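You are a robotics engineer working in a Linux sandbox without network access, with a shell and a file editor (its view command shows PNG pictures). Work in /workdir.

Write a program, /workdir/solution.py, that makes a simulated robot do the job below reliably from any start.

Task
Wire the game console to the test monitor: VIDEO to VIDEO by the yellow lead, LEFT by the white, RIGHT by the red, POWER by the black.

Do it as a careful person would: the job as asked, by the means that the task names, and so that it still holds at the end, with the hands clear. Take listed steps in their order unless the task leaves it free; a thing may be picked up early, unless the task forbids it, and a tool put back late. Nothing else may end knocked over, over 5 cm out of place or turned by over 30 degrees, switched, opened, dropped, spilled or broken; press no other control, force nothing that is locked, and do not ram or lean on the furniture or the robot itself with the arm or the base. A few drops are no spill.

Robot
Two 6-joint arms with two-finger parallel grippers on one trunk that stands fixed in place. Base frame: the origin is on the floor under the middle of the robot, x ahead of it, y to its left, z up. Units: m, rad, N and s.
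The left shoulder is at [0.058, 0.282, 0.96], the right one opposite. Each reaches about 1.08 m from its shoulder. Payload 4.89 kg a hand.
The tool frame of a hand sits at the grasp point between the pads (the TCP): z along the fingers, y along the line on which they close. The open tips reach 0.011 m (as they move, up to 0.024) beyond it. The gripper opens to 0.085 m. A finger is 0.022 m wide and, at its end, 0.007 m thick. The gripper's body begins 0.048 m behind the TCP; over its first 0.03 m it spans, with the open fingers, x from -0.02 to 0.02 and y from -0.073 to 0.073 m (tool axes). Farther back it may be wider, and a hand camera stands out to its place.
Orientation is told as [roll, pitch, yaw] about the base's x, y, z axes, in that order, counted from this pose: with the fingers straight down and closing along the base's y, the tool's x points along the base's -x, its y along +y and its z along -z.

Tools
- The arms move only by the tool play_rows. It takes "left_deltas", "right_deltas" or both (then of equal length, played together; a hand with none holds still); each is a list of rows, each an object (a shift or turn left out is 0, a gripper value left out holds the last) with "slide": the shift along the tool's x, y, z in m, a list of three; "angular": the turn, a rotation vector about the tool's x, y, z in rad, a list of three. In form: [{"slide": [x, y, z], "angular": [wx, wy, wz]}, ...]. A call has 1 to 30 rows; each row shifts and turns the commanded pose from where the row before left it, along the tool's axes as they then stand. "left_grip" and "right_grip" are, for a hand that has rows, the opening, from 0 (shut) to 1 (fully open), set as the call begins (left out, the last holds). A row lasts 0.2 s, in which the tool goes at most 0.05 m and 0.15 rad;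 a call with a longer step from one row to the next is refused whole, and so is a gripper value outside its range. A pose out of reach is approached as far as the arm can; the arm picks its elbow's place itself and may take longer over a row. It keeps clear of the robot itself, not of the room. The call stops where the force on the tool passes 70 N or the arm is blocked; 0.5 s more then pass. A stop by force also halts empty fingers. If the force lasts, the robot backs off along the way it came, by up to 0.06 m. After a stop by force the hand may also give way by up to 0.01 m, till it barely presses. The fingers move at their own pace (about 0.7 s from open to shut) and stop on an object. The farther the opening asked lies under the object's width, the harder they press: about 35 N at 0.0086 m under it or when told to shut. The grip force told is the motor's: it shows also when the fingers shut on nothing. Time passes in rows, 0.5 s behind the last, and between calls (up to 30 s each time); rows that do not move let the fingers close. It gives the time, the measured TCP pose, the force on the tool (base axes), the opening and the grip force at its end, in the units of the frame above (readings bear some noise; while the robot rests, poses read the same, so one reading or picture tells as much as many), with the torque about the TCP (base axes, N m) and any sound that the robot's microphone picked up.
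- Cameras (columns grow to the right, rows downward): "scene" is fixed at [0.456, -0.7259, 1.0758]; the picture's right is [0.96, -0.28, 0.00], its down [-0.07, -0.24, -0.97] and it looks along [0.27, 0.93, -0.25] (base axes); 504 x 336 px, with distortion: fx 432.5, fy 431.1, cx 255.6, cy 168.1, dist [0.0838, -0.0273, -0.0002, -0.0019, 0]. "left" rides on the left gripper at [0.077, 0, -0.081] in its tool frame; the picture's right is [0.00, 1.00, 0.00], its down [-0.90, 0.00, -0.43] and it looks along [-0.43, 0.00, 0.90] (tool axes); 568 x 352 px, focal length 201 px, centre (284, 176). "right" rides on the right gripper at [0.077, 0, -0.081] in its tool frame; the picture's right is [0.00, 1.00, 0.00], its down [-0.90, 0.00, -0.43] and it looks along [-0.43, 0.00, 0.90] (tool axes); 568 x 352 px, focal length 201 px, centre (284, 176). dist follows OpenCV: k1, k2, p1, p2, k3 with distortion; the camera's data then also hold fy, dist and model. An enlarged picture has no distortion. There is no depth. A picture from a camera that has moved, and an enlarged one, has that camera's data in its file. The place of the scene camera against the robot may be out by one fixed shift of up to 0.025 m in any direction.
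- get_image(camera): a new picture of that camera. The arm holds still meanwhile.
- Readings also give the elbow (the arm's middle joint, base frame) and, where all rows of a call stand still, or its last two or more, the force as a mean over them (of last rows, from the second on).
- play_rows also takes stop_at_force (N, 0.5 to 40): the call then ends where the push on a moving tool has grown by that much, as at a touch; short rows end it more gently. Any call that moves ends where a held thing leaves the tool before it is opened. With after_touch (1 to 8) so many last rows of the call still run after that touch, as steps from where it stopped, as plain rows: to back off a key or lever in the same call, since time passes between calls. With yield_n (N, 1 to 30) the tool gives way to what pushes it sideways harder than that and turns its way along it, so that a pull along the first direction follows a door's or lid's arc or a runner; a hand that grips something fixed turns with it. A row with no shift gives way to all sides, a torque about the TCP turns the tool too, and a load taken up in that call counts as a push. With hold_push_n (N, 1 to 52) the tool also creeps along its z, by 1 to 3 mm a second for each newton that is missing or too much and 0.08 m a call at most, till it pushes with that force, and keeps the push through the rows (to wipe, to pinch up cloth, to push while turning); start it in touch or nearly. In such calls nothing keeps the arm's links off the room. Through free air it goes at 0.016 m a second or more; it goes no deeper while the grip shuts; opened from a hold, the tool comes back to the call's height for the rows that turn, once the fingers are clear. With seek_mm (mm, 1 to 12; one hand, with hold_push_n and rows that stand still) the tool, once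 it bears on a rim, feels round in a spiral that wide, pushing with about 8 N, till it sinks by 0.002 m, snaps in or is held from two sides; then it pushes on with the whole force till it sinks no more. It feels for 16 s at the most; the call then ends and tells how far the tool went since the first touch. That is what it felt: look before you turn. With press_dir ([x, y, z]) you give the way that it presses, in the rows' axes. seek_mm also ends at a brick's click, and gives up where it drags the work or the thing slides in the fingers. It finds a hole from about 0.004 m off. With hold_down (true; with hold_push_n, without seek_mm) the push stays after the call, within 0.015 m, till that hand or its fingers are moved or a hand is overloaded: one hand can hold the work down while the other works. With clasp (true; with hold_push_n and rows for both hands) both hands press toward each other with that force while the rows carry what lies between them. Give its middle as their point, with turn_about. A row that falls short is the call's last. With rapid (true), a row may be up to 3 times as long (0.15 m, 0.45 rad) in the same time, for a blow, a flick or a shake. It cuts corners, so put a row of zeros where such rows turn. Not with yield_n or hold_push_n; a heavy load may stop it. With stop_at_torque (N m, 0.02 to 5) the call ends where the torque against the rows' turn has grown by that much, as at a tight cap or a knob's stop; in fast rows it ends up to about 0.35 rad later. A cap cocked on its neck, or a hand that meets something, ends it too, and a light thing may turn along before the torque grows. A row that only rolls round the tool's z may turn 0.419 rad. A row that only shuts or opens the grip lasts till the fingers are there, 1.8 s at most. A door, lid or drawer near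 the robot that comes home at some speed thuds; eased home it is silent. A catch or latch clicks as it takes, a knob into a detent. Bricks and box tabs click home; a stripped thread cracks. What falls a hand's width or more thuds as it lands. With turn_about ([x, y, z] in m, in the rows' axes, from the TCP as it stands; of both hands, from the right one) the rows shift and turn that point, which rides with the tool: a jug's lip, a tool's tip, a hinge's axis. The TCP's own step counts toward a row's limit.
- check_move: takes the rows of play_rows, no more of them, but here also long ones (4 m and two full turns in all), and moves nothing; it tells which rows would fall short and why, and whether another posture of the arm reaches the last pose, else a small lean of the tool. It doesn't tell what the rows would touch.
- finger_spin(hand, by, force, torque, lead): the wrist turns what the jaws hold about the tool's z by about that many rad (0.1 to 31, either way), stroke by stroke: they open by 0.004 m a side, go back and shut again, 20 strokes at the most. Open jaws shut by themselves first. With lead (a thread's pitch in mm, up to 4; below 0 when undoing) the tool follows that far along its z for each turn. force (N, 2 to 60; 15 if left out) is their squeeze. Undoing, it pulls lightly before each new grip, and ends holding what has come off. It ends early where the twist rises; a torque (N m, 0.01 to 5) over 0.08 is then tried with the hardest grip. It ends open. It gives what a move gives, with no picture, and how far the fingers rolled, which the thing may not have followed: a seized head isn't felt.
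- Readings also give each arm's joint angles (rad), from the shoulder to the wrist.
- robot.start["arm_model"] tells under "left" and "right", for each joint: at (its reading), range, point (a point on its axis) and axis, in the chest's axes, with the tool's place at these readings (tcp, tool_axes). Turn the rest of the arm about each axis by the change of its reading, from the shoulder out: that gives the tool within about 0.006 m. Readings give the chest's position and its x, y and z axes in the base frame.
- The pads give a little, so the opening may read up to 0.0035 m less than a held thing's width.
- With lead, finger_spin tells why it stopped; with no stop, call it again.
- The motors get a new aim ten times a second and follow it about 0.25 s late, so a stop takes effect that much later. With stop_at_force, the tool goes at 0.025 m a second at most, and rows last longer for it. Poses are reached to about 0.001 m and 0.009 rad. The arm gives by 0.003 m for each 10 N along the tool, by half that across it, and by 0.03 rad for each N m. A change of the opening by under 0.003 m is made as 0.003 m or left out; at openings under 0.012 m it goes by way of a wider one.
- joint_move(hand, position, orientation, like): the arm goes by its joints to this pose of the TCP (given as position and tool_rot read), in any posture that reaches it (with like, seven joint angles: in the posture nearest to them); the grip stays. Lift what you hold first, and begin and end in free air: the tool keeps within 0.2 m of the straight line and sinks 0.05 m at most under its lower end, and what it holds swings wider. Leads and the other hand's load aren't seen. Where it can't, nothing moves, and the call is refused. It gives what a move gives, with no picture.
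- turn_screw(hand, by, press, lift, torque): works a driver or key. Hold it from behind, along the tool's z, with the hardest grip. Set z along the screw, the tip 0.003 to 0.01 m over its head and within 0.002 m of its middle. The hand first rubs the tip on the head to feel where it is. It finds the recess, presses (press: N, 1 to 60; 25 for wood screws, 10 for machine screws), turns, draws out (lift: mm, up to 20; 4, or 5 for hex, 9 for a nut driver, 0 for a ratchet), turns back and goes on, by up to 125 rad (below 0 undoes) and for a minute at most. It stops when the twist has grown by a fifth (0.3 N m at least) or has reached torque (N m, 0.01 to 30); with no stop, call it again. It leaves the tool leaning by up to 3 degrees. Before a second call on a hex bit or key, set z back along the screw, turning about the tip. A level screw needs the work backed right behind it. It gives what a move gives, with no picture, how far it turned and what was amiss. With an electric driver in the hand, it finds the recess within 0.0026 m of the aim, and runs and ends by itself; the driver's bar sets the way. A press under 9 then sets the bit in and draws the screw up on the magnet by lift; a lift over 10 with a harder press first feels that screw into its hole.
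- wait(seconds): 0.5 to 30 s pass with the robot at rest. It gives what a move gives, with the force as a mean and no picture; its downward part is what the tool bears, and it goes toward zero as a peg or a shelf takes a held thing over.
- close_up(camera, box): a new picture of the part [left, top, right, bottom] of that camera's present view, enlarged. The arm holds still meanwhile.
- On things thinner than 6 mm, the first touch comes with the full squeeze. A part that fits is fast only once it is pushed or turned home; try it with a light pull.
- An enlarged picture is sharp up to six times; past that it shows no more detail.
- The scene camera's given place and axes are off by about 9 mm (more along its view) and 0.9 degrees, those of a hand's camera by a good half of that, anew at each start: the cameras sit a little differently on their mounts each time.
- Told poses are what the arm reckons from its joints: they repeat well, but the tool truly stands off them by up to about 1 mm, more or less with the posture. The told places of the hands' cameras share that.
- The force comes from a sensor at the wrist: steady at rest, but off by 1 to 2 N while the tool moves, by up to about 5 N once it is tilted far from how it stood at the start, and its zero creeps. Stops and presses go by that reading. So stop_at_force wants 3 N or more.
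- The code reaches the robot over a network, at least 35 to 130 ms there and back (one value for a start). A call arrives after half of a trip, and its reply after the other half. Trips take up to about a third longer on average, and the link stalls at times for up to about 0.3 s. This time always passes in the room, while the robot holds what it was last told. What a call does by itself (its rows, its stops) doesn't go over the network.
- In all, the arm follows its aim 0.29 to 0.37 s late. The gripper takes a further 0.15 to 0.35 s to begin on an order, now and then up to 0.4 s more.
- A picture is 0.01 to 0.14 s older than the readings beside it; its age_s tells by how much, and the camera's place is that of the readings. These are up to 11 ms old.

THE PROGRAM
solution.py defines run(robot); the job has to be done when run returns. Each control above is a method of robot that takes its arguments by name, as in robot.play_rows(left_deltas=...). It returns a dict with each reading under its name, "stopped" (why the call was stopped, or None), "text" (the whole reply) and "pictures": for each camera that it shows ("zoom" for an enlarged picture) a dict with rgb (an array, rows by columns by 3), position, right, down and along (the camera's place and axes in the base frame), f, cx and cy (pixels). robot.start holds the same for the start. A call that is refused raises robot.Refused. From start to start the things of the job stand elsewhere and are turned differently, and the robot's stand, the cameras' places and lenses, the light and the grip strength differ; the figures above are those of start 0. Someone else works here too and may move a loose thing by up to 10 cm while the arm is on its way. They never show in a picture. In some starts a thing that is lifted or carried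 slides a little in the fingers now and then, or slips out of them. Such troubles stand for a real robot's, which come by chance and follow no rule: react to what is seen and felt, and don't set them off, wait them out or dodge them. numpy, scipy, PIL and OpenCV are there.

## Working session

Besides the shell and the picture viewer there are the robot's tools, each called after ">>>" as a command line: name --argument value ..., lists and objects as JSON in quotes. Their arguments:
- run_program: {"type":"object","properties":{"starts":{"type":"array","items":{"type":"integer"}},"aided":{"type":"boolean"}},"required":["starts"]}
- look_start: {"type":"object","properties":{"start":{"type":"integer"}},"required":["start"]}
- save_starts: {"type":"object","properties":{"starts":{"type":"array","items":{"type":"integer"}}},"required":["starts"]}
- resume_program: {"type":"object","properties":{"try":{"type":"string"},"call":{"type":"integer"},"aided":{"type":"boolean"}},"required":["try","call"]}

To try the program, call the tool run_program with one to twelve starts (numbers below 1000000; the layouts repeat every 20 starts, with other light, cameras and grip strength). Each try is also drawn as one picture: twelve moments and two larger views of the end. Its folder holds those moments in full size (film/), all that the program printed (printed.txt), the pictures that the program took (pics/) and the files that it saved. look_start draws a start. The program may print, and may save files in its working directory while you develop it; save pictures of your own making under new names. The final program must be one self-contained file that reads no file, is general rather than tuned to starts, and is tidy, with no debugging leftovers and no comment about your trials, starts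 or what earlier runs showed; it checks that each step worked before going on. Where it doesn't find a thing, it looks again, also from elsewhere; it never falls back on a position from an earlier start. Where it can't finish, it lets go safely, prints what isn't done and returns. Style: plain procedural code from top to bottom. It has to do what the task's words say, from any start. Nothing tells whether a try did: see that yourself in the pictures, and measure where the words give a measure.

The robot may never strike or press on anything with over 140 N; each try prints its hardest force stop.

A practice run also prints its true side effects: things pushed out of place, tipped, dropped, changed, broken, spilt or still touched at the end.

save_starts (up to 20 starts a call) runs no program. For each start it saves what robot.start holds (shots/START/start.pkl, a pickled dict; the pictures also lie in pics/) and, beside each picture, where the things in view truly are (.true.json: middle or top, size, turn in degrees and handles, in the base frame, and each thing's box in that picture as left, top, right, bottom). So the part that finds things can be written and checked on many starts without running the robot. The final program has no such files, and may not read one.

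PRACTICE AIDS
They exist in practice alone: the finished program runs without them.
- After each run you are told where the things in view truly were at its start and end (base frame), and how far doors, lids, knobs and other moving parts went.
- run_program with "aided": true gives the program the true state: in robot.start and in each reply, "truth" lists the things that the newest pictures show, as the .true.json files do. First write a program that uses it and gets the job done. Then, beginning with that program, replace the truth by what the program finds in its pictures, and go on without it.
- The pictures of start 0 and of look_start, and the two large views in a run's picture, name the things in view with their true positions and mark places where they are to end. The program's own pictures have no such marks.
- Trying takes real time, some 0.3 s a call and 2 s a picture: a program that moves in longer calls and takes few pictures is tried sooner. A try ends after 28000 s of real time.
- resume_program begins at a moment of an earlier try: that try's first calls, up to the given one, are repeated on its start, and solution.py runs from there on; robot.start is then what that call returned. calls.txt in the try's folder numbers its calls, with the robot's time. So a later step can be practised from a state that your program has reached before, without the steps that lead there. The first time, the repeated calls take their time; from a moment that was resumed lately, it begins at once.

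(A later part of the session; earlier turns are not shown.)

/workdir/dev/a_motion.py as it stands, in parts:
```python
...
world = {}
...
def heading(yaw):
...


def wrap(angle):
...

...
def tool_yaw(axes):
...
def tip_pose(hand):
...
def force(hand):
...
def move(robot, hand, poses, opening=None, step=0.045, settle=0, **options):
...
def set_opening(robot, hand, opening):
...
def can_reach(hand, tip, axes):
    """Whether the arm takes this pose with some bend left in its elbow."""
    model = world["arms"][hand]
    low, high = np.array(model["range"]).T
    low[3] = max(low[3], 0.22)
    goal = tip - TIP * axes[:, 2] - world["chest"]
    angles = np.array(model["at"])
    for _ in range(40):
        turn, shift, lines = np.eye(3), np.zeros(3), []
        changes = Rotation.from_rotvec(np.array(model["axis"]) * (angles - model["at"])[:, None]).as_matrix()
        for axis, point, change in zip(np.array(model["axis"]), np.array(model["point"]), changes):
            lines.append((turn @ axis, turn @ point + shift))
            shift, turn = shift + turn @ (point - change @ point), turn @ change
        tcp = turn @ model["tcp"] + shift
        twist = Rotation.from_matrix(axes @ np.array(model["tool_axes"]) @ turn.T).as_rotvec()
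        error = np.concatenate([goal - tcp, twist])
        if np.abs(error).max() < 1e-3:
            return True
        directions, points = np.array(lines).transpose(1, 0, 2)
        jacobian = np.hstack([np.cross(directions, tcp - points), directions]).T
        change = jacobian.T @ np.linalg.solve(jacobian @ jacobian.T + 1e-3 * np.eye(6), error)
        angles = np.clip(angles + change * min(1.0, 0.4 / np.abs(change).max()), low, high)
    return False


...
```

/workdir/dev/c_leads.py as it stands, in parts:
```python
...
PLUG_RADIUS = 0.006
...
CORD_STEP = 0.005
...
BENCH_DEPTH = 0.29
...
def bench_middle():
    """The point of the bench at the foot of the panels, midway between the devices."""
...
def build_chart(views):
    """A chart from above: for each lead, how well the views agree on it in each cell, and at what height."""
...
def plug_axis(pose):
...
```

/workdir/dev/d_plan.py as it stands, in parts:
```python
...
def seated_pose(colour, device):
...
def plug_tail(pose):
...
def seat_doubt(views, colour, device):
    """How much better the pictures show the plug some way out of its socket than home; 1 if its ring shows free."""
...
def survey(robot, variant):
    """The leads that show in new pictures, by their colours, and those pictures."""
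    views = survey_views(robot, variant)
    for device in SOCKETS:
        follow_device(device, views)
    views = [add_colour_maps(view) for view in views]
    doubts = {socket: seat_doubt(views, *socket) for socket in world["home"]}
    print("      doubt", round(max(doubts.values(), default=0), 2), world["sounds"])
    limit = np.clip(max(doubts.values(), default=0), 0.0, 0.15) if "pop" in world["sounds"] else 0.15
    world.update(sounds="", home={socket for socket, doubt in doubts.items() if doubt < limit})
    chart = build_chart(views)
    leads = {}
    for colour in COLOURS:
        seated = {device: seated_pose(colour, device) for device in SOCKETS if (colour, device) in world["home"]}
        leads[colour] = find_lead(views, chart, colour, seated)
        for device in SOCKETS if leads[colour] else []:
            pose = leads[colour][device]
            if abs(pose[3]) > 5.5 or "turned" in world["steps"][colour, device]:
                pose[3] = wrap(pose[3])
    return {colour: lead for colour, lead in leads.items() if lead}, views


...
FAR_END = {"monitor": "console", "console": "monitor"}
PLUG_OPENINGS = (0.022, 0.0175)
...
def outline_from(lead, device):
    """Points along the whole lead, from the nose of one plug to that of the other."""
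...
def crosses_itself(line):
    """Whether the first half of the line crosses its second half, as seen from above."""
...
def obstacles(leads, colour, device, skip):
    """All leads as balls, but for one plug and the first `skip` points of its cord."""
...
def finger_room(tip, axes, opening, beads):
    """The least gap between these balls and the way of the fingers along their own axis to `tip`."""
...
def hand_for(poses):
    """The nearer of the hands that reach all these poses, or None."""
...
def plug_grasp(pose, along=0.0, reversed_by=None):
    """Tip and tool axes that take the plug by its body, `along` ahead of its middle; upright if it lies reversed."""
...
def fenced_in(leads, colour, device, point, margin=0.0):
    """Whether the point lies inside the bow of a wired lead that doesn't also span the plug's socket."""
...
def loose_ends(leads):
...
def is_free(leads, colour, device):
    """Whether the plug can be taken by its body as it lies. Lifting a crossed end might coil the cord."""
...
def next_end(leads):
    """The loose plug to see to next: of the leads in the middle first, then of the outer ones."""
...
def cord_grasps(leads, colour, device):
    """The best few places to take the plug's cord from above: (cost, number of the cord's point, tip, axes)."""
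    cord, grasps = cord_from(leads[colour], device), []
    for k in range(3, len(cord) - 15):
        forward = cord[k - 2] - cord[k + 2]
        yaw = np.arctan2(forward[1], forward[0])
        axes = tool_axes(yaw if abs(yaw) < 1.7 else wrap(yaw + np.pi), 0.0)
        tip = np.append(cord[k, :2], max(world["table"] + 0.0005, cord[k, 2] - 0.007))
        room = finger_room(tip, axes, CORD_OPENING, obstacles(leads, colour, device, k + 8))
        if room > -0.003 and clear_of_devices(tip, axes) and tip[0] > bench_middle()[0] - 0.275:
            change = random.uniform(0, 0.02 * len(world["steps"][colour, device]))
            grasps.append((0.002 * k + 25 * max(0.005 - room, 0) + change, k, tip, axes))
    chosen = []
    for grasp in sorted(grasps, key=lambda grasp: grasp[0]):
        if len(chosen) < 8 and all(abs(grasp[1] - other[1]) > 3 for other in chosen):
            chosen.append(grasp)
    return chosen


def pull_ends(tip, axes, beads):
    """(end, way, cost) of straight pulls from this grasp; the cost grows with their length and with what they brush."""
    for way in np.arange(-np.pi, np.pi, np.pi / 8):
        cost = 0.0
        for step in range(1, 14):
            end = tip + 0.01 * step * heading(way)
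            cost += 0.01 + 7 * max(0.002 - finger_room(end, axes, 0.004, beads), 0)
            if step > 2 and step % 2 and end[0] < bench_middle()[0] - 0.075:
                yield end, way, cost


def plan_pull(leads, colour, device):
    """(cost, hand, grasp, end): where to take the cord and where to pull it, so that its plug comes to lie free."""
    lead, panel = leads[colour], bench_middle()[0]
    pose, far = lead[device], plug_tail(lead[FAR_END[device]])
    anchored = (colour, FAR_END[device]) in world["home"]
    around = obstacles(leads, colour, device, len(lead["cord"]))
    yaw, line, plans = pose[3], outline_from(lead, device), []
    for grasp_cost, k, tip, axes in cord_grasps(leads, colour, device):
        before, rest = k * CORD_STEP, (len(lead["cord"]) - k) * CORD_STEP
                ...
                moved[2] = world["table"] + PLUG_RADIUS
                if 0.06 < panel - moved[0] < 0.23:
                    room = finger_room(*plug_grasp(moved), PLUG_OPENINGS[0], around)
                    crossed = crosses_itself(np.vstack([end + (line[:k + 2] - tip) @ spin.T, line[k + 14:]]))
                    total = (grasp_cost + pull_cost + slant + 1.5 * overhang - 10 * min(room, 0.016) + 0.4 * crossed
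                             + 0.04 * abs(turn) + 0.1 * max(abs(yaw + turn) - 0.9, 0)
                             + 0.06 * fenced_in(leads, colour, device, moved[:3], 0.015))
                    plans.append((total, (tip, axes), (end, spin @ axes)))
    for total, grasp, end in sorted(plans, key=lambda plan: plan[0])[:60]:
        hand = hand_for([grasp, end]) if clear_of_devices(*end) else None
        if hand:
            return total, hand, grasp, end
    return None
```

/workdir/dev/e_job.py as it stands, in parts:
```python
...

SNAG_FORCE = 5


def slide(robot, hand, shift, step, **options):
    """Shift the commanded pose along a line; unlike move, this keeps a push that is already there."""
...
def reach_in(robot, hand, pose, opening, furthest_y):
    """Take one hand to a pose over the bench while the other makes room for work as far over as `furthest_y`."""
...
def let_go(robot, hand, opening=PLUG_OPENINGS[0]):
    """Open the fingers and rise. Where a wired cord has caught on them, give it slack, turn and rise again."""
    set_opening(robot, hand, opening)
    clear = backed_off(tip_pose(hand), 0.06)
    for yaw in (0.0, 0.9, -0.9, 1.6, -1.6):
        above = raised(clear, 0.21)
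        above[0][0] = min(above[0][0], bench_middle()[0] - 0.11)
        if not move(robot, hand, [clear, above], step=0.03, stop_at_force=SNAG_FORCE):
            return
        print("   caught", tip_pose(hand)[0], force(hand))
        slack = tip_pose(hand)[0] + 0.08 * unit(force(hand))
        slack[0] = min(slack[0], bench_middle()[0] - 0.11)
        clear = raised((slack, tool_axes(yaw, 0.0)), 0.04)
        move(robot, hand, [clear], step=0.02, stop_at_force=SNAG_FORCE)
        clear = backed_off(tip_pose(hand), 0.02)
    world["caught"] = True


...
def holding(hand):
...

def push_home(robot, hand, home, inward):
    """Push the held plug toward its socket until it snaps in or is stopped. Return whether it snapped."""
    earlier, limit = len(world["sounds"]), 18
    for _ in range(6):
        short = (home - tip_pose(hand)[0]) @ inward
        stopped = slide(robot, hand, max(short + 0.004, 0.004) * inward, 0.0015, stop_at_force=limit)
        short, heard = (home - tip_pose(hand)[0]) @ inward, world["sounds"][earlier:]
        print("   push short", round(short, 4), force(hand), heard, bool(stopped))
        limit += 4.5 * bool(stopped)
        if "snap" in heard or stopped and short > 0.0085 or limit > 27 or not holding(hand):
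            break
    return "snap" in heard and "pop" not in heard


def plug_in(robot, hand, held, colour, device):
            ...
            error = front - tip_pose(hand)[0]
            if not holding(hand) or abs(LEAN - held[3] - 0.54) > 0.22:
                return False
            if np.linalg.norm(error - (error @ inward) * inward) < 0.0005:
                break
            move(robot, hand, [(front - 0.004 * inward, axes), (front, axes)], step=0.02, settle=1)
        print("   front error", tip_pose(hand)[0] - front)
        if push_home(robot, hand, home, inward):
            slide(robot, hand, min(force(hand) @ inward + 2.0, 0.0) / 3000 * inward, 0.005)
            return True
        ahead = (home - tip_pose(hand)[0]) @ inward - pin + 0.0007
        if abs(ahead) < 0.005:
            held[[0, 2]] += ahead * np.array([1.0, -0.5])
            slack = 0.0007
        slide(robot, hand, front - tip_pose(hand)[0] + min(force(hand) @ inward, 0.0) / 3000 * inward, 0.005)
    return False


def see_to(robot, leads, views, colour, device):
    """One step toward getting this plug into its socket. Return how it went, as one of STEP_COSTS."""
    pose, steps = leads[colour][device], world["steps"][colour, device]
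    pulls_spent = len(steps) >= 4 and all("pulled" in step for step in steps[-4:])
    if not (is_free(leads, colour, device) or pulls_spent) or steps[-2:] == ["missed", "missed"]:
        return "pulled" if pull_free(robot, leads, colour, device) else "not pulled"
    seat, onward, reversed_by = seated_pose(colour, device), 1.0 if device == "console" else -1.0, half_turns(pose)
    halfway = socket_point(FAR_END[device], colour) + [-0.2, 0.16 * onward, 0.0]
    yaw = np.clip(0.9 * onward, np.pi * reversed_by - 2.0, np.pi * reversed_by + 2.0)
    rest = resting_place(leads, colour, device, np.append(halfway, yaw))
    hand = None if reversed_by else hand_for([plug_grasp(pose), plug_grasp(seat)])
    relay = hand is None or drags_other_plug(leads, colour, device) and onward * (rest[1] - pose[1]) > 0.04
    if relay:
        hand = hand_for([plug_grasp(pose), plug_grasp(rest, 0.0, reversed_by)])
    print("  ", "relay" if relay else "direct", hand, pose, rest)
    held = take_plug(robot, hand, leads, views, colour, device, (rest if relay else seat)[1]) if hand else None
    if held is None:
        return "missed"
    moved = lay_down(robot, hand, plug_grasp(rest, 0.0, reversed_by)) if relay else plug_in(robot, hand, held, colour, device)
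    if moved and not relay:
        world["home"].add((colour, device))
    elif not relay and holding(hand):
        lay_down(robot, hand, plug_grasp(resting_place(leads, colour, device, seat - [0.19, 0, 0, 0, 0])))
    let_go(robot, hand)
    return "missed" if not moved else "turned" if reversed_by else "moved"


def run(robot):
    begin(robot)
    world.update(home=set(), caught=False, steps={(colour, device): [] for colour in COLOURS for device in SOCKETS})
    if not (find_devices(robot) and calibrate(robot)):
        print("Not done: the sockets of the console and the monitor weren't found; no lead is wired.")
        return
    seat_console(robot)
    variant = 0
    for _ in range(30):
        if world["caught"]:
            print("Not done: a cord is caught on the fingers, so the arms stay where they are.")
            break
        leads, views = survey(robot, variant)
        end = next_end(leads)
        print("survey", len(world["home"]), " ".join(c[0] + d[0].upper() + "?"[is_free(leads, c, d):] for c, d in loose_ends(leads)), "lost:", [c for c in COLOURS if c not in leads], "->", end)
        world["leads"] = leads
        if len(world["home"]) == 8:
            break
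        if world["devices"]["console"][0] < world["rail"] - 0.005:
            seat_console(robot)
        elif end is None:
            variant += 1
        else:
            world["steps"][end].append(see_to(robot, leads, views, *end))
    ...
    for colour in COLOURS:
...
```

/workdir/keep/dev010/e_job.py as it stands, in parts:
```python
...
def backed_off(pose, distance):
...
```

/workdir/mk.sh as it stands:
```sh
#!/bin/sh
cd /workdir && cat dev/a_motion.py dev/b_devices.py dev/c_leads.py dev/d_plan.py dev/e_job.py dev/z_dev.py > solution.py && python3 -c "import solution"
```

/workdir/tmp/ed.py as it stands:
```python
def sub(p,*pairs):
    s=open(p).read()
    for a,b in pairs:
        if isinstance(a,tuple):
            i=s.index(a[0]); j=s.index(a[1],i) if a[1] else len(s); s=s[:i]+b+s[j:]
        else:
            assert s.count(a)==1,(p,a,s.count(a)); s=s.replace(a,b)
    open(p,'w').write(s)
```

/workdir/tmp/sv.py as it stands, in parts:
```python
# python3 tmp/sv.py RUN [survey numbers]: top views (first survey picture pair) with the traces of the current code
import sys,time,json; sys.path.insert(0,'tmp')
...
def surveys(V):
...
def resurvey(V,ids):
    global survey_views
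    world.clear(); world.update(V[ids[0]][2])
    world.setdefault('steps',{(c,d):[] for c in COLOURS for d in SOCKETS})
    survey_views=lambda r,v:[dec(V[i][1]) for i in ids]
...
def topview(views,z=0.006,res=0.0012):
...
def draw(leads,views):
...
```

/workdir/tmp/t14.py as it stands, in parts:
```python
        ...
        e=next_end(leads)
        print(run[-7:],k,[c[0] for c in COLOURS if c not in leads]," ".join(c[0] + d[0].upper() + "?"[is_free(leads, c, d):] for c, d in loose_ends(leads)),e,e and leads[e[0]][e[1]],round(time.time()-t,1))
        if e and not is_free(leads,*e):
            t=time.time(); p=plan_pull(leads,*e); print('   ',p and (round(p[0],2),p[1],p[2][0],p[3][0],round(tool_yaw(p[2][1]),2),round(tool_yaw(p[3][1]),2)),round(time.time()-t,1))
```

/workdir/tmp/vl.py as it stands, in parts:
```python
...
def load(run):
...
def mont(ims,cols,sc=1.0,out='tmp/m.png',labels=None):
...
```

```bash
cd /workdir && cat > tmp/edit20.py <<'EOF'
import sys; sys.path.insert(0,'tmp')
from ed import sub
sub('dev/d_plan.py',
(('    doubts = {socket: seat_doubt(views, *socket) for socket in world["home"]}','    chart = build_chart(views)'),
'''    doubts = {socket: seat_doubt(views, *socket) for socket in world["home"] if world["pressed"].count(socket) < 2}
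    print("      doubt", round(max(doubts.values(), default=0), 2), world["sounds"])
    doubted = max(doubts, key=doubts.get, default=None)
    world.update(sounds="", doubted=doubted if doubted and (doubts[doubted] > 0.1 or "pop" in world["sounds"]) else None)
'''),
(('def plan_pull(leads, colour, device):', '    for total, grasp, end in sorted(plans'),
'''def pulled_pose(pose, tip, end, turn, stiffness):
    """Where a plug comes to lie when its cord is led from `tip` to `end`: carried along if near, else trailing."""
    carried = end + Rotation.from_euler("z", turn).apply(pose[:3] - tip)
    drawn = np.linalg.norm(end - plug_tail(pose)) - np.linalg.norm(tip - plug_tail(pose))
    x, y, _ = stiffness * carried + (1 - stiffness) * (pose[:3] - drawn * heading(pose[3]))
    return np.array([x, y, world["table"] + PLUG_RADIUS, pose[3] + stiffness * turn, 0.0])


def plan_pull(leads, colour, device):
    """(cost, hand, grasp, end): where to take the cord and where to pull it, so that its plug comes to lie free."""
    lead, panel = leads[colour], bench_middle()[0]
    pose, far = lead[device], plug_tail(lead[FAR_END[device]])
    anchored = (colour, FAR_END[device]) in world["home"]
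    around = obstacles(leads, colour, device, len(lead["cord"]))
    line, plans = outline_from(lead, device), []
    for grasp_cost, k, tip, axes in cord_grasps(leads, colour, device):
        stiffness, rest = np.interp(k, [9, 15], [1.0, 0.0]), (len(lead["cord"]) - k) * CORD_STEP
        for end, way, pull_cost in pull_ends(tip, axes, around):
            if anchored and np.linalg.norm(end - far) > max(0.8 * rest, np.linalg.norm(tip - far)):
                continue
            slant = (1 + np.cos(way - pose[3])) * (0.02 + 0.0015 * k)
            overhang = max(panel - lead["cord"][:, 0].min() + tip[0] - end[0] - 0.3, 0) * (not anchored)
            for turn in np.unique(np.clip([0.0, -0.5, 0.5, -pose[3]], -1.2 * stiffness, 1.2 * stiffness)):
                moved = pulled_pose(pose, tip, end, turn, stiffness)
                if 0.06 < panel - moved[0] < 0.23:
                    room = finger_room(*plug_grasp(moved), PLUG_OPENINGS[0], around)
                    head = line[:k + 2] + np.linspace((moved - pose)[:3], end - tip, k + 2)
                    total = (grasp_cost + pull_cost + slant + 1.5 * overhang - 10 * min(room, 0.016)
                             + 0.4 * crosses_itself(np.vstack([head, line[k + 14:]]))
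                             + 0.04 * abs(turn) + 0.1 * max(abs(moved[3]) - 0.9, 0)
                             + 0.06 * fenced_in(leads, colour, device, moved[:3], 0.015))
                    plans.append((total, (tip, axes), (end, Rotation.from_euler("z", turn).as_matrix() @ axes), (k, room)))
'''),
('for total, grasp, end in sorted(plans','for total, grasp, end, info in sorted(plans'),
('            return total, hand, grasp, end\n','            world["info"] = info\n            return total, hand, grasp, end\n'),
)
sub('dev/e_job.py',
('''    clear = backed_off(tip_pose(hand), 0.06)
    for yaw in''','''    clear = backed_off(tip_pose(hand), 0.05)
    for yaw in'''),
('''        if not move(robot, hand, [clear, above], step=0.03, stop_at_force=SNAG_FORCE):
            return
''','''        if not (move(robot, hand, [clear], step=0.03, stop_at_force=SNAG_FORCE)
                or move(robot, hand, [above], 0.05, step=0.03, stop_at_force=SNAG_FORCE)):
            return
'''),
('''def see_to(robot''','''def press_again(robot, colour, device):
    """Feel for a plug that may have come loose in its socket, and press it home. Return whether it was there."""
    seat = seated_pose(colour, device)
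    grasp, inward = plug_grasp(seat, -0.008), heading(seat[3])
    hand = hand_for([grasp]) or ("left" if device == "console" else "right")
    reach_in(robot, hand, backed_off(grasp, 0.06), PLUG_OPENINGS[0], seat[1])
    move(robot, hand, [grasp], step=0.01, stop_at_force=SNAG_FORCE)
    set_opening(robot, hand, 0.0)
    there = holding(hand)
    if there:
        slide(robot, hand, 0.018 * inward, 0.0015, stop_at_force=22)
        print("   pressed again", (tip_pose(hand)[0] - grasp[0]) @ inward, force(hand), world["sounds"])
        ease_off(robot, hand, inward)
    let_go(robot, hand)
    return there


def see_to(robot'''),
('''def push_home(robot''','''def ease_off(robot, hand, inward):
    """Take most of the push off a plug, so that the hand doesn't spring forward as the fingers open."""
    slide(robot, hand, min(force(hand) @ inward + 2.0, 0.0) / ARM_STIFFNESS * inward, 0.005)


def push_home(robot'''),
('''            slide(robot, hand, min(force(hand) @ inward + 2.0, 0.0) / 3000 * inward, 0.005)
            return True''','''            ease_off(robot, hand, inward)
            return True'''),
('min(force(hand) @ inward, 0.0) / 3000 * inward','min(force(hand) @ inward, 0.0) / ARM_STIFFNESS * inward'),
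('SNAG_FORCE = 5\n','SNAG_FORCE = 5\nARM_STIFFNESS = 3000\n'),
('world.update(home=set(), caught=False, steps','world.update(home=set(), pressed=[], caught=False, steps'),
('for _ in range(30):','for _ in range(40):'),
('''        if len(world["home"]) == 8:
            break
        if world''','''        if world["doubted"]:
            world["pressed"].append(world["doubted"])
            if not press_again(robot, *world["doubted"]):
                world["home"].remove(world["doubted"])
        elif len(world["home"]) == 8:
            break
        elif world'''),
)
sub('tmp/sv.py',("    world.setdefault('steps'","    world.setdefault('pressed',[])\n    world.setdefault('steps'"))
sub('tmp/t14.py',("round(time.time()-t,1))\n        if e and","round(time.time()-t,1))\n        if e and"),("round(tool_yaw(p[3][1]),2)),round","round(tool_yaw(p[3][1]),2),world['info']),round"))
EOF
python3 tmp/edit20.py && ./mk.sh && grep -n "survey\|pull " runs/013_start125/printed.txt | cut -c1-150; grep -n "survey\|pull " runs/013_start126/printed.txt | cut -c1-150;  grep -n "survey\|pull " runs/013_start111/printed.txt | cut -c1-150; grep -n "survey\|pull " runs/013_start128/printed.txt | cut -c1-150
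```

```text
3:survey 0 yC yM rC rM bC bM wC wM lost: [] -> ('black', 'console')
16:survey 1 yC yM rC rM bM wC wM? lost: [] -> ('red', 'console')
25:survey 2 yC yM rM bM wC wM? lost: [] -> ('black', 'monitor')
66:survey 2 yC yM rM bM wC wM lost: [] -> ('black', 'monitor')
76:survey 3 yC yM rM wC wM lost: [] -> ('red', 'monitor')
85:survey 4 yC? yM wC wM lost: [] -> ('white', 'monitor')
89:survey 4 yC? yM wC wM lost: [] -> ('white', 'console')
99:survey 5 yC? yM wM lost: [] -> ('white', 'monitor')
108:survey 6 yC? yM lost: [] -> ('yellow', 'console')
109:   pull right [ 0.5654 -0.0915  0.741 ] [ 0.4638 -0.0494  0.741 ] 0.31 0.31
112:survey 6 yC? yM lost: [] -> ('yellow', 'console')
113:   pull right [ 0.554  -0.0586  0.741 ] [ 0.5426 -0.0863  0.741 ] -0.62 -0.62
116:survey 6 yC? yM lost: [] -> ('yellow', 'console')
117:   pull right [ 0.5587 -0.0676  0.741 ] [ 0.5396 -0.0214  0.741 ] -0.58 -1.08
120:survey 6 yC? yM lost: [] -> ('yellow', 'console')
121:   pull left [ 0.5342 -0.0112  0.741 ] [0.5342 0.0188 0.741 ] -0.64 -1.1
124:survey 6 yC? yM lost: [] -> ('yellow', 'monitor')
134:survey 7 yC? lost: [] -> ('yellow', 'console')
143:survey 8  lost: [] -> None
3:survey 0 yC yM rC rM bC bM wC? wM? lost: [] -> ('red', 'console')
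13:survey 1 yC yM rM bC? bM wC wM lost: [] -> ('black', 'monitor')
22:survey 2 yC yM rM bC wC wM lost: [] -> ('black', 'console')
32:survey 3 yC yM rM wC wM? lost: [] -> ('red', 'monitor')
41:survey 4 yC? yM wC wM? lost: [] -> ('white', 'monitor')
42:   pull left [0.5657 0.2644 0.7409] [0.5445 0.2856 0.7409] -0.4 0.07
45:survey 4 yC? yM wC wM lost: [] -> ('white', 'monitor')
49:survey 4 yC? yM wC wM lost: [] -> ('white', 'console')
59:survey 5 yC? yM wM lost: [] -> ('white', 'monitor')
69:survey 6 yC? yM lost: [] -> ('yellow', 'console')
70:   pull left [0.5066 0.0302 0.7409] [0.4166 0.0302 0.7409] -0.02 -0.02
73:survey 6 yC? yM lost: [] -> ('yellow', 'console')
74:   pull right [0.494  0.0165 0.7409] [ 0.5208 -0.0482  0.7409] -0.55 -1.05
77:survey 6 yC? yM lost: [] -> ('yellow', 'console')
78:   pull right [ 0.5271 -0.0321  0.7409] [ 0.5462 -0.0783  0.7409] -0.6 -1.1
81:survey 6 yC? yM lost: [] -> ('yellow', 'console')
82:   pull right [ 0.5486 -0.0647  0.7473] [ 0.5371 -0.037   0.7473] -0.39 -0.39
85:survey 6 yC? yM lost: [] -> ('yellow', 'console')
89:survey 6 yC yM lost: [] -> ('yellow', 'monitor')
99:survey 7 yC lost: [] -> ('yellow', 'console')
108:survey 8  lost: [] -> None
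3:survey 0 yC yM rC rM bC bM wC wM lost: [] -> ('black', 'console')
13:survey 1 yC yM rC rM bM wC wM lost: [] -> ('red', 'monitor')
23:survey 2 yC yM rC bM wC wM lost: [] -> ('black', 'monitor')
32:survey 3 yC yM rC? wC wM lost: [] -> ('red', 'console')
33:   pull right [0.7055 0.0058 0.7417] [ 0.6843 -0.0154  0.7417] 0.32 -0.18
36:survey 3 yC yM rC wC wM lost: [] -> ('red', 'console')
45:survey 4 yC? yM wC? wM? lost: [] -> ('white', 'monitor')
46:   pull left [0.7483 0.3451 0.7417] [0.7205 0.3566 0.7417] -0.45 -0.45
49:survey 4 yC? yM wC wM lost: [] -> ('white', 'monitor')
53:survey 4 yC? yM wC wM lost: [] -> ('white', 'console')
62:survey 5 yC? yM wM lost: [] -> ('white', 'monitor')
72:survey 6 yC? yM lost: [] -> ('yellow', 'console')
73:   pull right [ 0.6607 -0.0311  0.7417] [ 0.6145 -0.012   0.7417] -0.22 -0.55
76:survey 6 yC? yM lost: [] -> ('yellow', 'console')
77:   pull right [ 0.6433 -0.0222  0.7417] [ 0.6221 -0.001   0.7417] -0.51 -1.01
80:survey 6 yC? yM lost: [] -> ('yellow', 'console')
81:   pull right [ 0.6476 -0.0195  0.7417] [ 0.6199 -0.008   0.7417] -0.82 -1.32
84:survey 6 yC yM lost: [] -> ('yellow', 'console')
88:survey 6 yC yM lost: [] -> ('yellow', 'monitor')
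98:survey 7 yC lost: [] -> ('yellow', 'console')
108:survey 8  lost: [] -> None
3:survey 0 yC yM rC? rM bC bM wC wM lost: [] -> ('black', 'monitor')
12:survey 1 yC yM rC? rM? bC wC wM lost: [] -> ('black', 'console')
21:survey 2 yC yM rC? rM wC wM? lost: [] -> ('red', 'console')
22:   pull left [0.5307 0.0604 0.7419] [0.5192 0.0881 0.7419] -0.2 -0.2
25:survey 2 yC yM rC rM wC wM? lost: [] -> ('red', 'console')
35:survey 3 yC yM rM wC wM? lost: [] -> ('red', 'monitor')
45:survey 4 yC yM? wC wM? lost: [] -> ('white', 'monitor')
46:   pull left [0.5922 0.1542 0.7419] [0.571  0.1754 0.7419] -0.24 0.06
49:survey 4 yC yM? wC wM lost: [] -> ('white', 'monitor')
53:survey 4 yC yM? wC wM lost: [] -> ('white', 'console')
63:survey 5 yC yM? wM lost: [] -> ('white', 'monitor')
72:survey 6 yC? yM? lost: [] -> ('yellow', 'monitor')
73:   pull right [ 0.5852 -0.1491  0.7419] [ 0.5737 -0.1768  0.7419] 0.0 0.0
76:survey 6 yC? yM lost: [] -> ('yellow', 'monitor')
86:survey 7 yC? lost: [] -> ('yellow', 'console')
87:   pull right [ 0.541  -0.0865  0.7419] [ 0.4948 -0.1056  0.7419] 0.42 -0.08
90:survey 7 yC? lost: [] -> ('yellow', 'console')
91:   pull right [ 0.5521 -0.0947  0.7419] [ 0.5059 -0.1139  0.7419] 0.3 0.3
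94:survey 7 yC? lost: [] -> ('yellow', 'console')
95:   pull right [ 0.5461 -0.1023  0.7419] [ 0.4815 -0.1291  0.7419] 0.26 -0.24
98:survey 7 yC lost: [] -> ('yellow', 'console')
108:survey 8  lost: [] -> None
```

```bash
cd /workdir && nproc && (python3 tmp/t14.py "runs/013_start125:(8,9,10,11)" > tmp/o1.txt 2>&1 & python3 tmp/t14.py "runs/013_start126:(8,9,10,11)" > tmp/o2.txt 2>&1 & python3 tmp/t14.py "runs/013_start111:(8,9,10)" "runs/013_start128:(11,12,13)" > tmp/o3.txt 2>&1; wait); cat tmp/o1.txt tmp/o2.txt tmp/o3.txt; python3 - <<'EOF'
import sys; sys.path.insert(0,'tmp')
from sv import *
import io, contextlib
ims=[]
for run,k in (('125',8),('126',8),('111',8),('128',11)):
    V=load('runs/013_start'+run); S=surveys(V)
    with contextlib.redirect_stdout(io.StringIO()): leads,views=resurvey(V,S[k])
    im=draw(leads,views); _,px=topview(views)
    p=plan_pull(leads,'yellow','console')
    cv2.arrowedLine(im,tuple(map(int,px(p[2][0]))),tuple(map(int,px(p[3][0]))),(0,255,255),2)
    ims.append(im)
mont(ims,2,labels=['125','126','111','128'])
EOF
```

```text
2
tart125 8 [] yC? yM ('yellow', 'console') [ 0.7168 -0.2237  0.7477 -0.5802 -0.076 ] 5.3
    (np.float64(0.13), 'right', array([ 0.5652, -0.0898,  0.741 ]), array([0.4733, 0.0022, 0.741 ]), np.float64(0.21), np.float64(0.21), (38, np.float64(0.008279311671521112))) 1.4
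tart125 9 [] yC? yM ('yellow', 'console') [ 0.6353 -0.1546  0.7476 -0.9595 -0.0657] 6.1
    (np.float64(0.16), 'right', array([ 0.4956, -0.0293,  0.741 ]), array([ 0.5593, -0.093 ,  0.741 ]), np.float64(0.08), np.float64(0.08), (34, np.float64(0.014793877944775746))) 1.5
tart125 10 [] yC? yM ('yellow', 'console') [ 0.6362 -0.1629  0.7465 -0.9998 -0.0517] 4.0
    (np.float64(0.13), 'right', array([ 0.5375, -0.0552,  0.741 ]), array([ 0.5796, -0.1569,  0.741 ]), np.float64(-0.58), np.float64(-0.58), (25, np.float64(0.01674778282646302))) 1.2
tart125 11 [] yC? yM ('yellow', 'console') [ 0.6096 -0.124   0.746  -1.1672 -0.0012] 3.8
    (np.float64(0.17), 'right', array([0.4909, 0.0109, 0.741 ]), array([ 0.5545, -0.0527,  0.741 ]), np.float64(0.05), np.float64(0.05), (33, np.float64(0.01619333782283243))) 0.6
tart126 8 [] yC? yM ('yellow', 'console') [ 0.647  -0.0801  0.7466 -0.6934 -0.002 ] 4.8
    (np.float64(0.24), 'left', array([ 0.5715, -0.0051,  0.7409]), array([0.5503, 0.0161, 0.7409]), np.float64(-0.81), np.float64(-0.81), (17, np.float64(-0.01165548039088712))) 1.2
tart126 9 [] yC? yM ('yellow', 'console') [ 0.5873 -0.0235  0.7472 -0.3224 -0.0587] 4.8
    (np.float64(0.06), 'left', array([0.4909, 0.0194, 0.7409]), array([0.4909, 0.1494, 0.7409]), np.float64(-0.45), np.float64(-0.45), (17, np.float64(0.01603552858449484))) 1.9
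tart126 10 [] yC? yM ('yellow', 'console') [ 0.6108 -0.0483  0.7481 -0.094  -0.0882] 3.6
    (np.float64(0.1), 'left', array([ 0.5188, -0.0259,  0.7409]), array([0.469 , 0.0942, 0.7409]), np.float64(-0.64), np.float64(-0.64), (15, np.float64(0.02583815730056737))) 1.6
tart126 11 [] yC? yM ('yellow', 'console') [ 0.6162 -0.0462  0.749   0.3582 -0.1779] 3.3
    (np.float64(-0.01), 'right', array([ 0.5532, -0.0666,  0.7474]), array([ 0.5532, -0.0966,  0.7474]), np.float64(-0.18), np.float64(-0.68), (8, np.float64(0.009939804713086729))) 1.3
tart111 8 [] yC? yM wM ('white', 'monitor') [ 0.6571  0.0476  0.7487 -1.2467  0.0133] 7.0
tart111 9 [] yC? yM ('yellow', 'console') [ 0.7843 -0.1066  0.7463 -0.5242  0.0063] 5.8
    (np.float64(0.19), 'right', array([ 0.6615, -0.0305,  0.7417]), array([ 0.6338, -0.019 ,  0.7417]), np.float64(-0.14), np.float64(-0.14), (25, np.float64(-0.004882152538698805))) 1.4
tart111 10 [] yC? yM ('yellow', 'console') [ 0.7423 -0.0825  0.7471 -0.3805 -0.0538] 4.5
    (np.float64(0.04), 'left', array([ 0.6435, -0.0215,  0.7417]), array([0.6435, 0.1085, 0.7417]), np.float64(-0.55), np.float64(-0.55), (18, np.float64(0.018291575422050503))) 2.0
tart128 11 [] yC? ('yellow', 'console') [ 0.6364 -0.0838  0.7468 -0.116   0.0142] 3.2
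    (np.float64(-0.05), 'right', array([ 0.5603, -0.0815,  0.7419]), array([ 0.4703, -0.0815,  0.7419]), np.float64(0.15), np.float64(0.15), (11, np.float64(0.020404370866391103))) 0.6
tart128 12 [] yC? ('yellow', 'console') [ 0.5896 -0.084   0.7467  0.2706  0.0139] 2.1
    (np.float64(-0.1), 'right', array([ 0.5521, -0.0947,  0.7419]), array([ 0.5059, -0.1139,  0.7419]), np.float64(0.3), np.float64(0.3), (3, np.float64(0.029712327180043532))) 1.0
tart128 13 [] yC? ('yellow', 'console') [ 0.6388 -0.0809  0.7472  0.173  -0.0147] 2.0
    (np.float64(-0.04), 'right', array([ 0.5654, -0.0972,  0.7419]), array([ 0.4754, -0.0972,  0.7419]), np.float64(0.26), np.float64(0.26), (11, np.float64(0.021826032985232044))) 0.7
```

View /workdir/tmp/m.png

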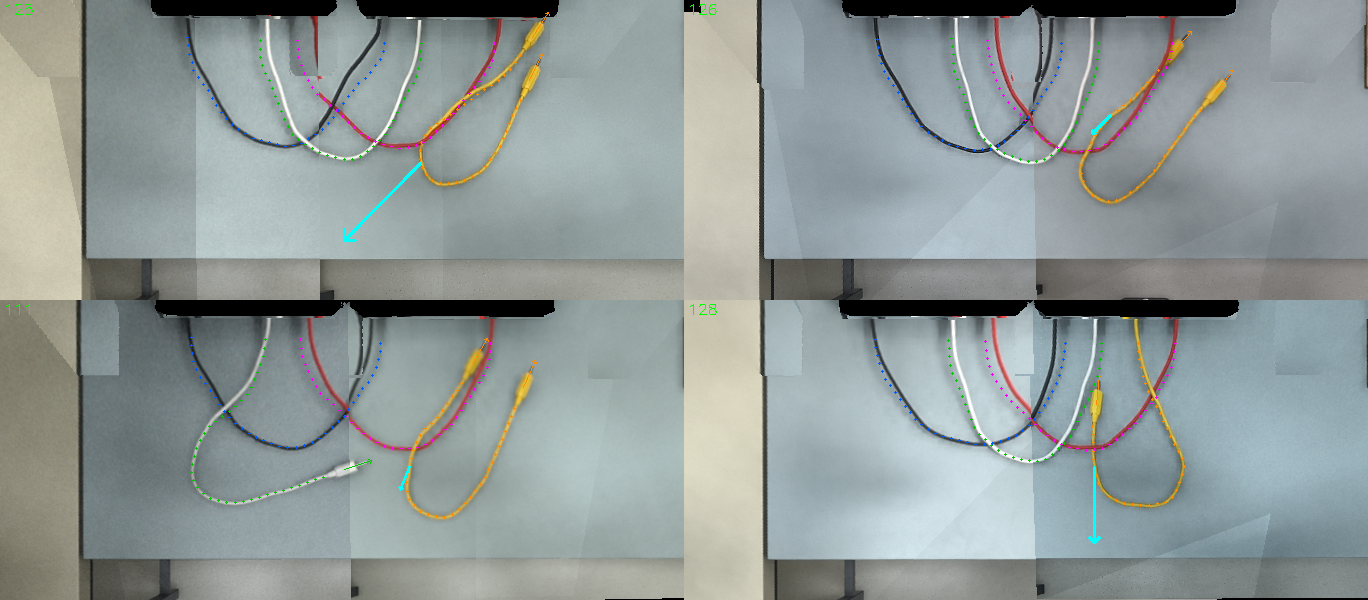

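```bash
cd /workdir && cat > tmp/edit21.py <<'EOF'
import sys; sys.path.insert(0,'tmp')
from ed import sub
sub('dev/d_plan.py',
(('    carried = end + Rotation','def plan_pull'),
'''    plug, start, stop = (complex(*point[:2]) for point in (pose, tip, end))
    trailing = plug
    for point in np.linspace(start, stop, 8)[1:]:
        trailing = point + (trailing - point) * abs((plug - start) / (trailing - point))
    swing = stiffness * turn + (1 - stiffness) * np.angle((trailing - stop) / (plug - start))
    place = stop + (plug - start) * np.exp(1j * swing)
    return np.array([place.real, place.imag, world["table"] + PLUG_RADIUS, pose[3] + swing, 0.0])


'''),
('(0.02 + 0.0015 * k)','(0.02 + 0.004 * k)'),
('''                    total = (grasp_cost + pull_cost + slant + 1.5 * overhang - 10 * min(room, 0.016)
''','''                    idle = (room < 0.002) * max(0.3 - 3 * (pose[0] - moved[0]), 0)
                    total = (grasp_cost + pull_cost + slant + 1.5 * overhang - 10 * min(room, 0.016) + idle
'''),
)
EOF
python3 tmp/edit21.py && ./mk.sh && cat > tmp/t16.py <<'EOF'
# check pulled_pose against recorded pulls
import sys; sys.path.insert(0,'tmp')
from sv import *
out=pickle.load(open('tmp/pulls.pkl','rb')); world['table']=0.74
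E=[]
for run,c,d,k,g,e,turn,lead,after in sorted(out,key=lambda o:o[3]):
    if k>45: continue
    p=lead[d]; m=pulled_pose(p,g,e,turn,np.interp(k,[9,15],[1.,0.])); r=pulled_pose(p,g,e,turn,1.0)
    E.append((k,np.linalg.norm((m-after)[:2]),abs(wrap(m[3]-after[3])),np.linalg.norm((r-after)[:2]),abs(wrap(r[3]-after[3]))))
E=np.array(E)
for a,b in ((0,9),(10,15),(16,25),(26,45)): s=E[(E[:,0]>=a)&(E[:,0]<=b)]; print(a,b,len(s),np.median(s[:,1:],0))
EOF
python3 tmp/t16.py; cat > tmp/t17.py <<'EOF'
import sys; sys.path.insert(0,'tmp')
from sv import *
import io, contextlib
ims=[];L=[]
for a in sys.argv[1:]:
    run,k=a.split(':'); k=int(k)
    V=load('runs/'+run); S=surveys(V)
    with contextlib.redirect_stdout(io.StringIO()): leads,views=resurvey(V,S[k])
    im=draw(leads,views); _,px=topview(views)
    e=next(e for e in [next_end(leads)]+loose_ends(leads) if not is_free(leads,*e))
    p=plan_pull(leads,*e); print(a,e,round(p[0],2),world['info'])
    P=lambda x:tuple(map(int,px(x)))
    cv2.arrowedLine(im,P(p[2][0]),P(p[3][0]),(0,255,255),2)
    m=pulled_pose(leads[e[0]][e[1]],p[2][0],p[3][0],wrap(tool_yaw(p[3][1])-tool_yaw(p[2][1])),np.interp(world['info'][0],[9,15],[1.,0.]))
    cv2.arrowedLine(im,P(m[:3]-0.014*plug_axis(m)),P(m[:3]+0.028*plug_axis(m)),(0,0,0),2)
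    ims.append(im[:,120:560]);L.append(a[-8:])
mont(ims,3,labels=L)
EOF
python3 tmp/t17.py 013_start125:8 013_start125:9 013_start125:10 013_start126:8 013_start126:9 013_start126:10 013_start111:9 013_start111:10 013_start128:11
```

```text
0 9 30 [0.0028 0.0537 0.0028 0.0537]
10 15 15 [0.0166 0.2467 0.0583 0.5289]
16 25 15 [0.0063 0.0797 0.0519 0.388 ]
26 45 8 [0.0217 0.1189 0.0499 0.3325]
013_start125:8 ('yellow', 'console') 0.07 (50, np.float64(0.020199222964866176))
013_start125:9 ('yellow', 'console') 0.16 (22, np.float64(0.015051524710386005))
013_start125:10 ('yellow', 'console') 0.16 (25, np.float64(0.01722111175107774))
013_start126:8 ('yellow', 'console') 0.16 (52, np.float64(0.01756517704685516))
013_start126:9 ('yellow', 'console') 0.16 (14, np.float64(0.023587932012715272))
013_start126:10 ('yellow', 'console') 0.1 (13, np.float64(0.016104780739526172))
013_start111:9 ('yellow', 'console') 0.16 (25, np.float64(0.004270776381687892))
013_start111:10 ('yellow', 'console') 0.13 (18, np.float64(0.018843985503090487))
013_start128:11 ('yellow', 'console') -0.05 (11, np.float64(0.020601166220291782))
```

View /workdir/tmp/m.png

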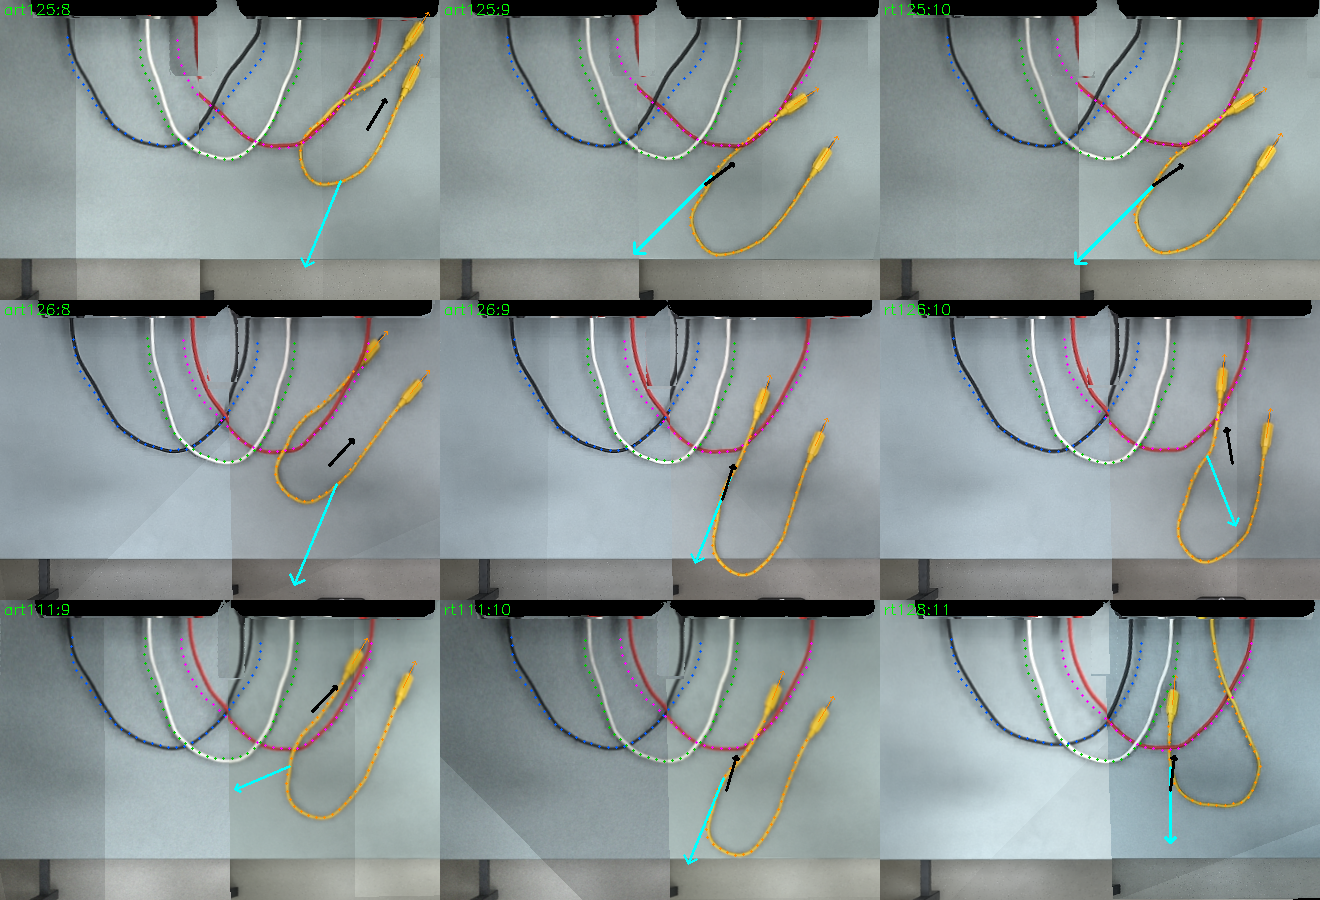

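```bash
cd /workdir && cat > tmp/edit22.py <<'EOF'
import sys; sys.path.insert(0,'tmp')
from ed import sub
sub('dev/d_plan.py',
('grasps.append((0.002 * k + 25','grasps.append((0.002 * k + 0.02 * max(k - 38, 0) + 25'),
('if step > 2 and step % 2 and end[0] < bench_middle()[0] - 0.075:','if step > 2 and step % 2 and 0.075 < bench_middle()[0] - end[0] < BENCH_DEPTH - 0.005:'),
)
EOF
python3 tmp/edit22.py && ./mk.sh && python3 tmp/t17.py 013_start125:8 013_start125:9 013_start125:10 013_start126:8 013_start126:9 013_start126:10 013_start111:9 013_start111:10 013_start128:11
```

```text
013_start125:8 ('yellow', 'console') 0.13 (7, np.float64(0.025746873889606357))
013_start125:9 ('yellow', 'console') 0.27 (18, np.float64(0.013310761042675489))
013_start125:10 ('yellow', 'console') 0.17 (20, np.float64(0.014154956615817843))
013_start126:8 ('yellow', 'console') 0.21 (32, np.float64(0.0038192759843678507))
013_start126:9 ('yellow', 'console') 0.17 (14, np.float64(0.005254731021857517))
013_start126:10 ('yellow', 'console') 0.1 (13, np.float64(0.016104780739526172))
013_start111:9 ('yellow', 'console') 0.12 (7, np.float64(0.011144128763005166))
013_start111:10 ('yellow', 'console') 0.18 (18, np.float64(0.008286551416298733))
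013_start128:11 ('yellow', 'console') -0.05 (11, np.float64(0.020601166220291782))
```

View /workdir/tmp/m.png

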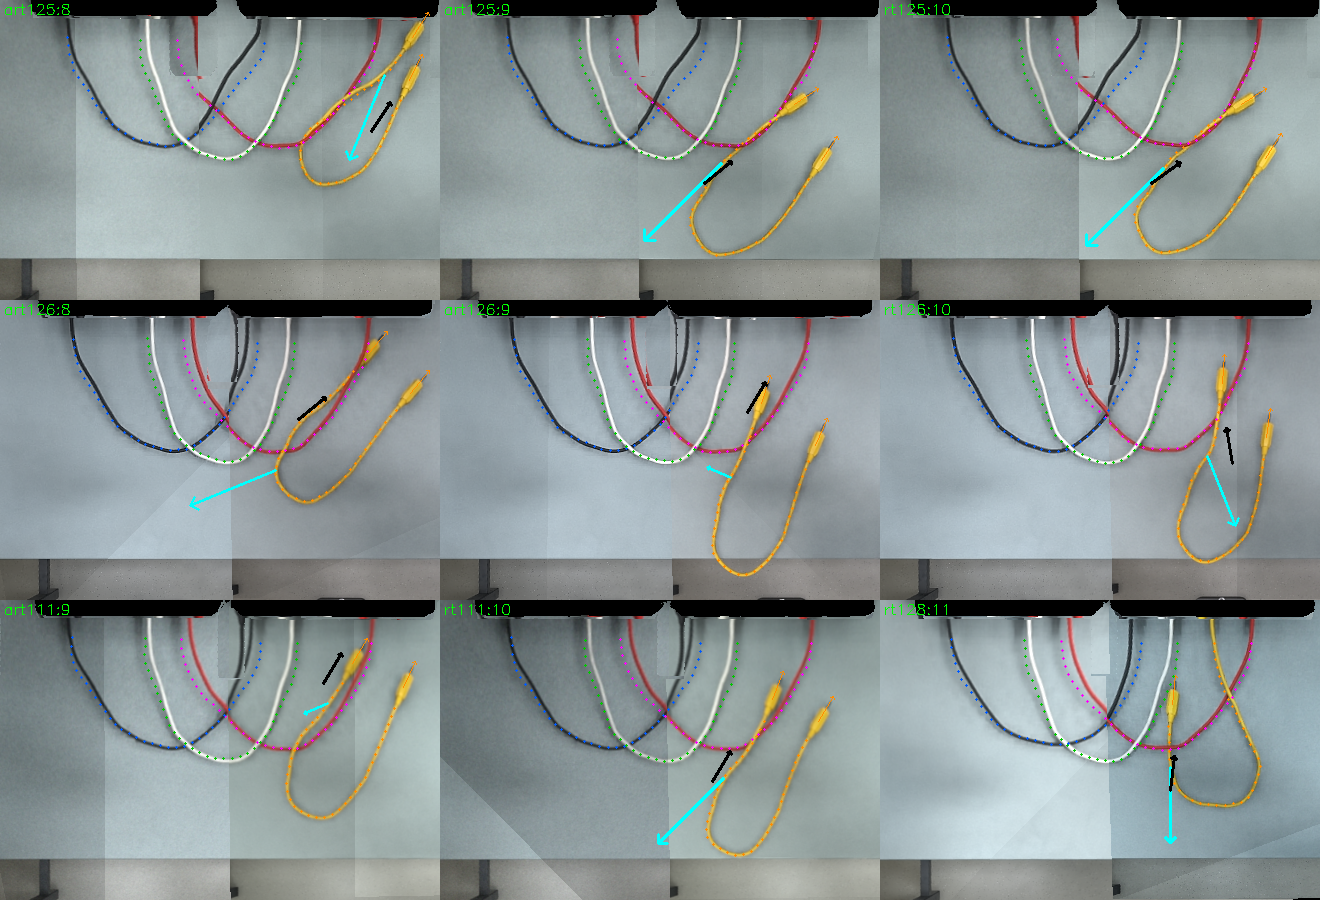

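```bash
cd /workdir && cat >> dev/z_dev.py <<'EOF'
import builtins as _b
def print(*a, **k):
    with open("debug.txt", "a") as fh: _b.print(*a, file=fh)
    if str(a[0]).startswith(("Not done", "real")): _b.print(*a)
_doubt0 = seat_doubt
def seat_doubt(views, colour, device):
    pick = sorted(world["home"])[int(world["devices"]["monitor"][1] * 1e4) % 8] if len(world["home"]) == 8 else None
    return 1.0 if (colour, device) == pick and not world["pressed"] else _doubt0(views, colour, device)
EOF
./mk.sh
```

```text
(no output)
```

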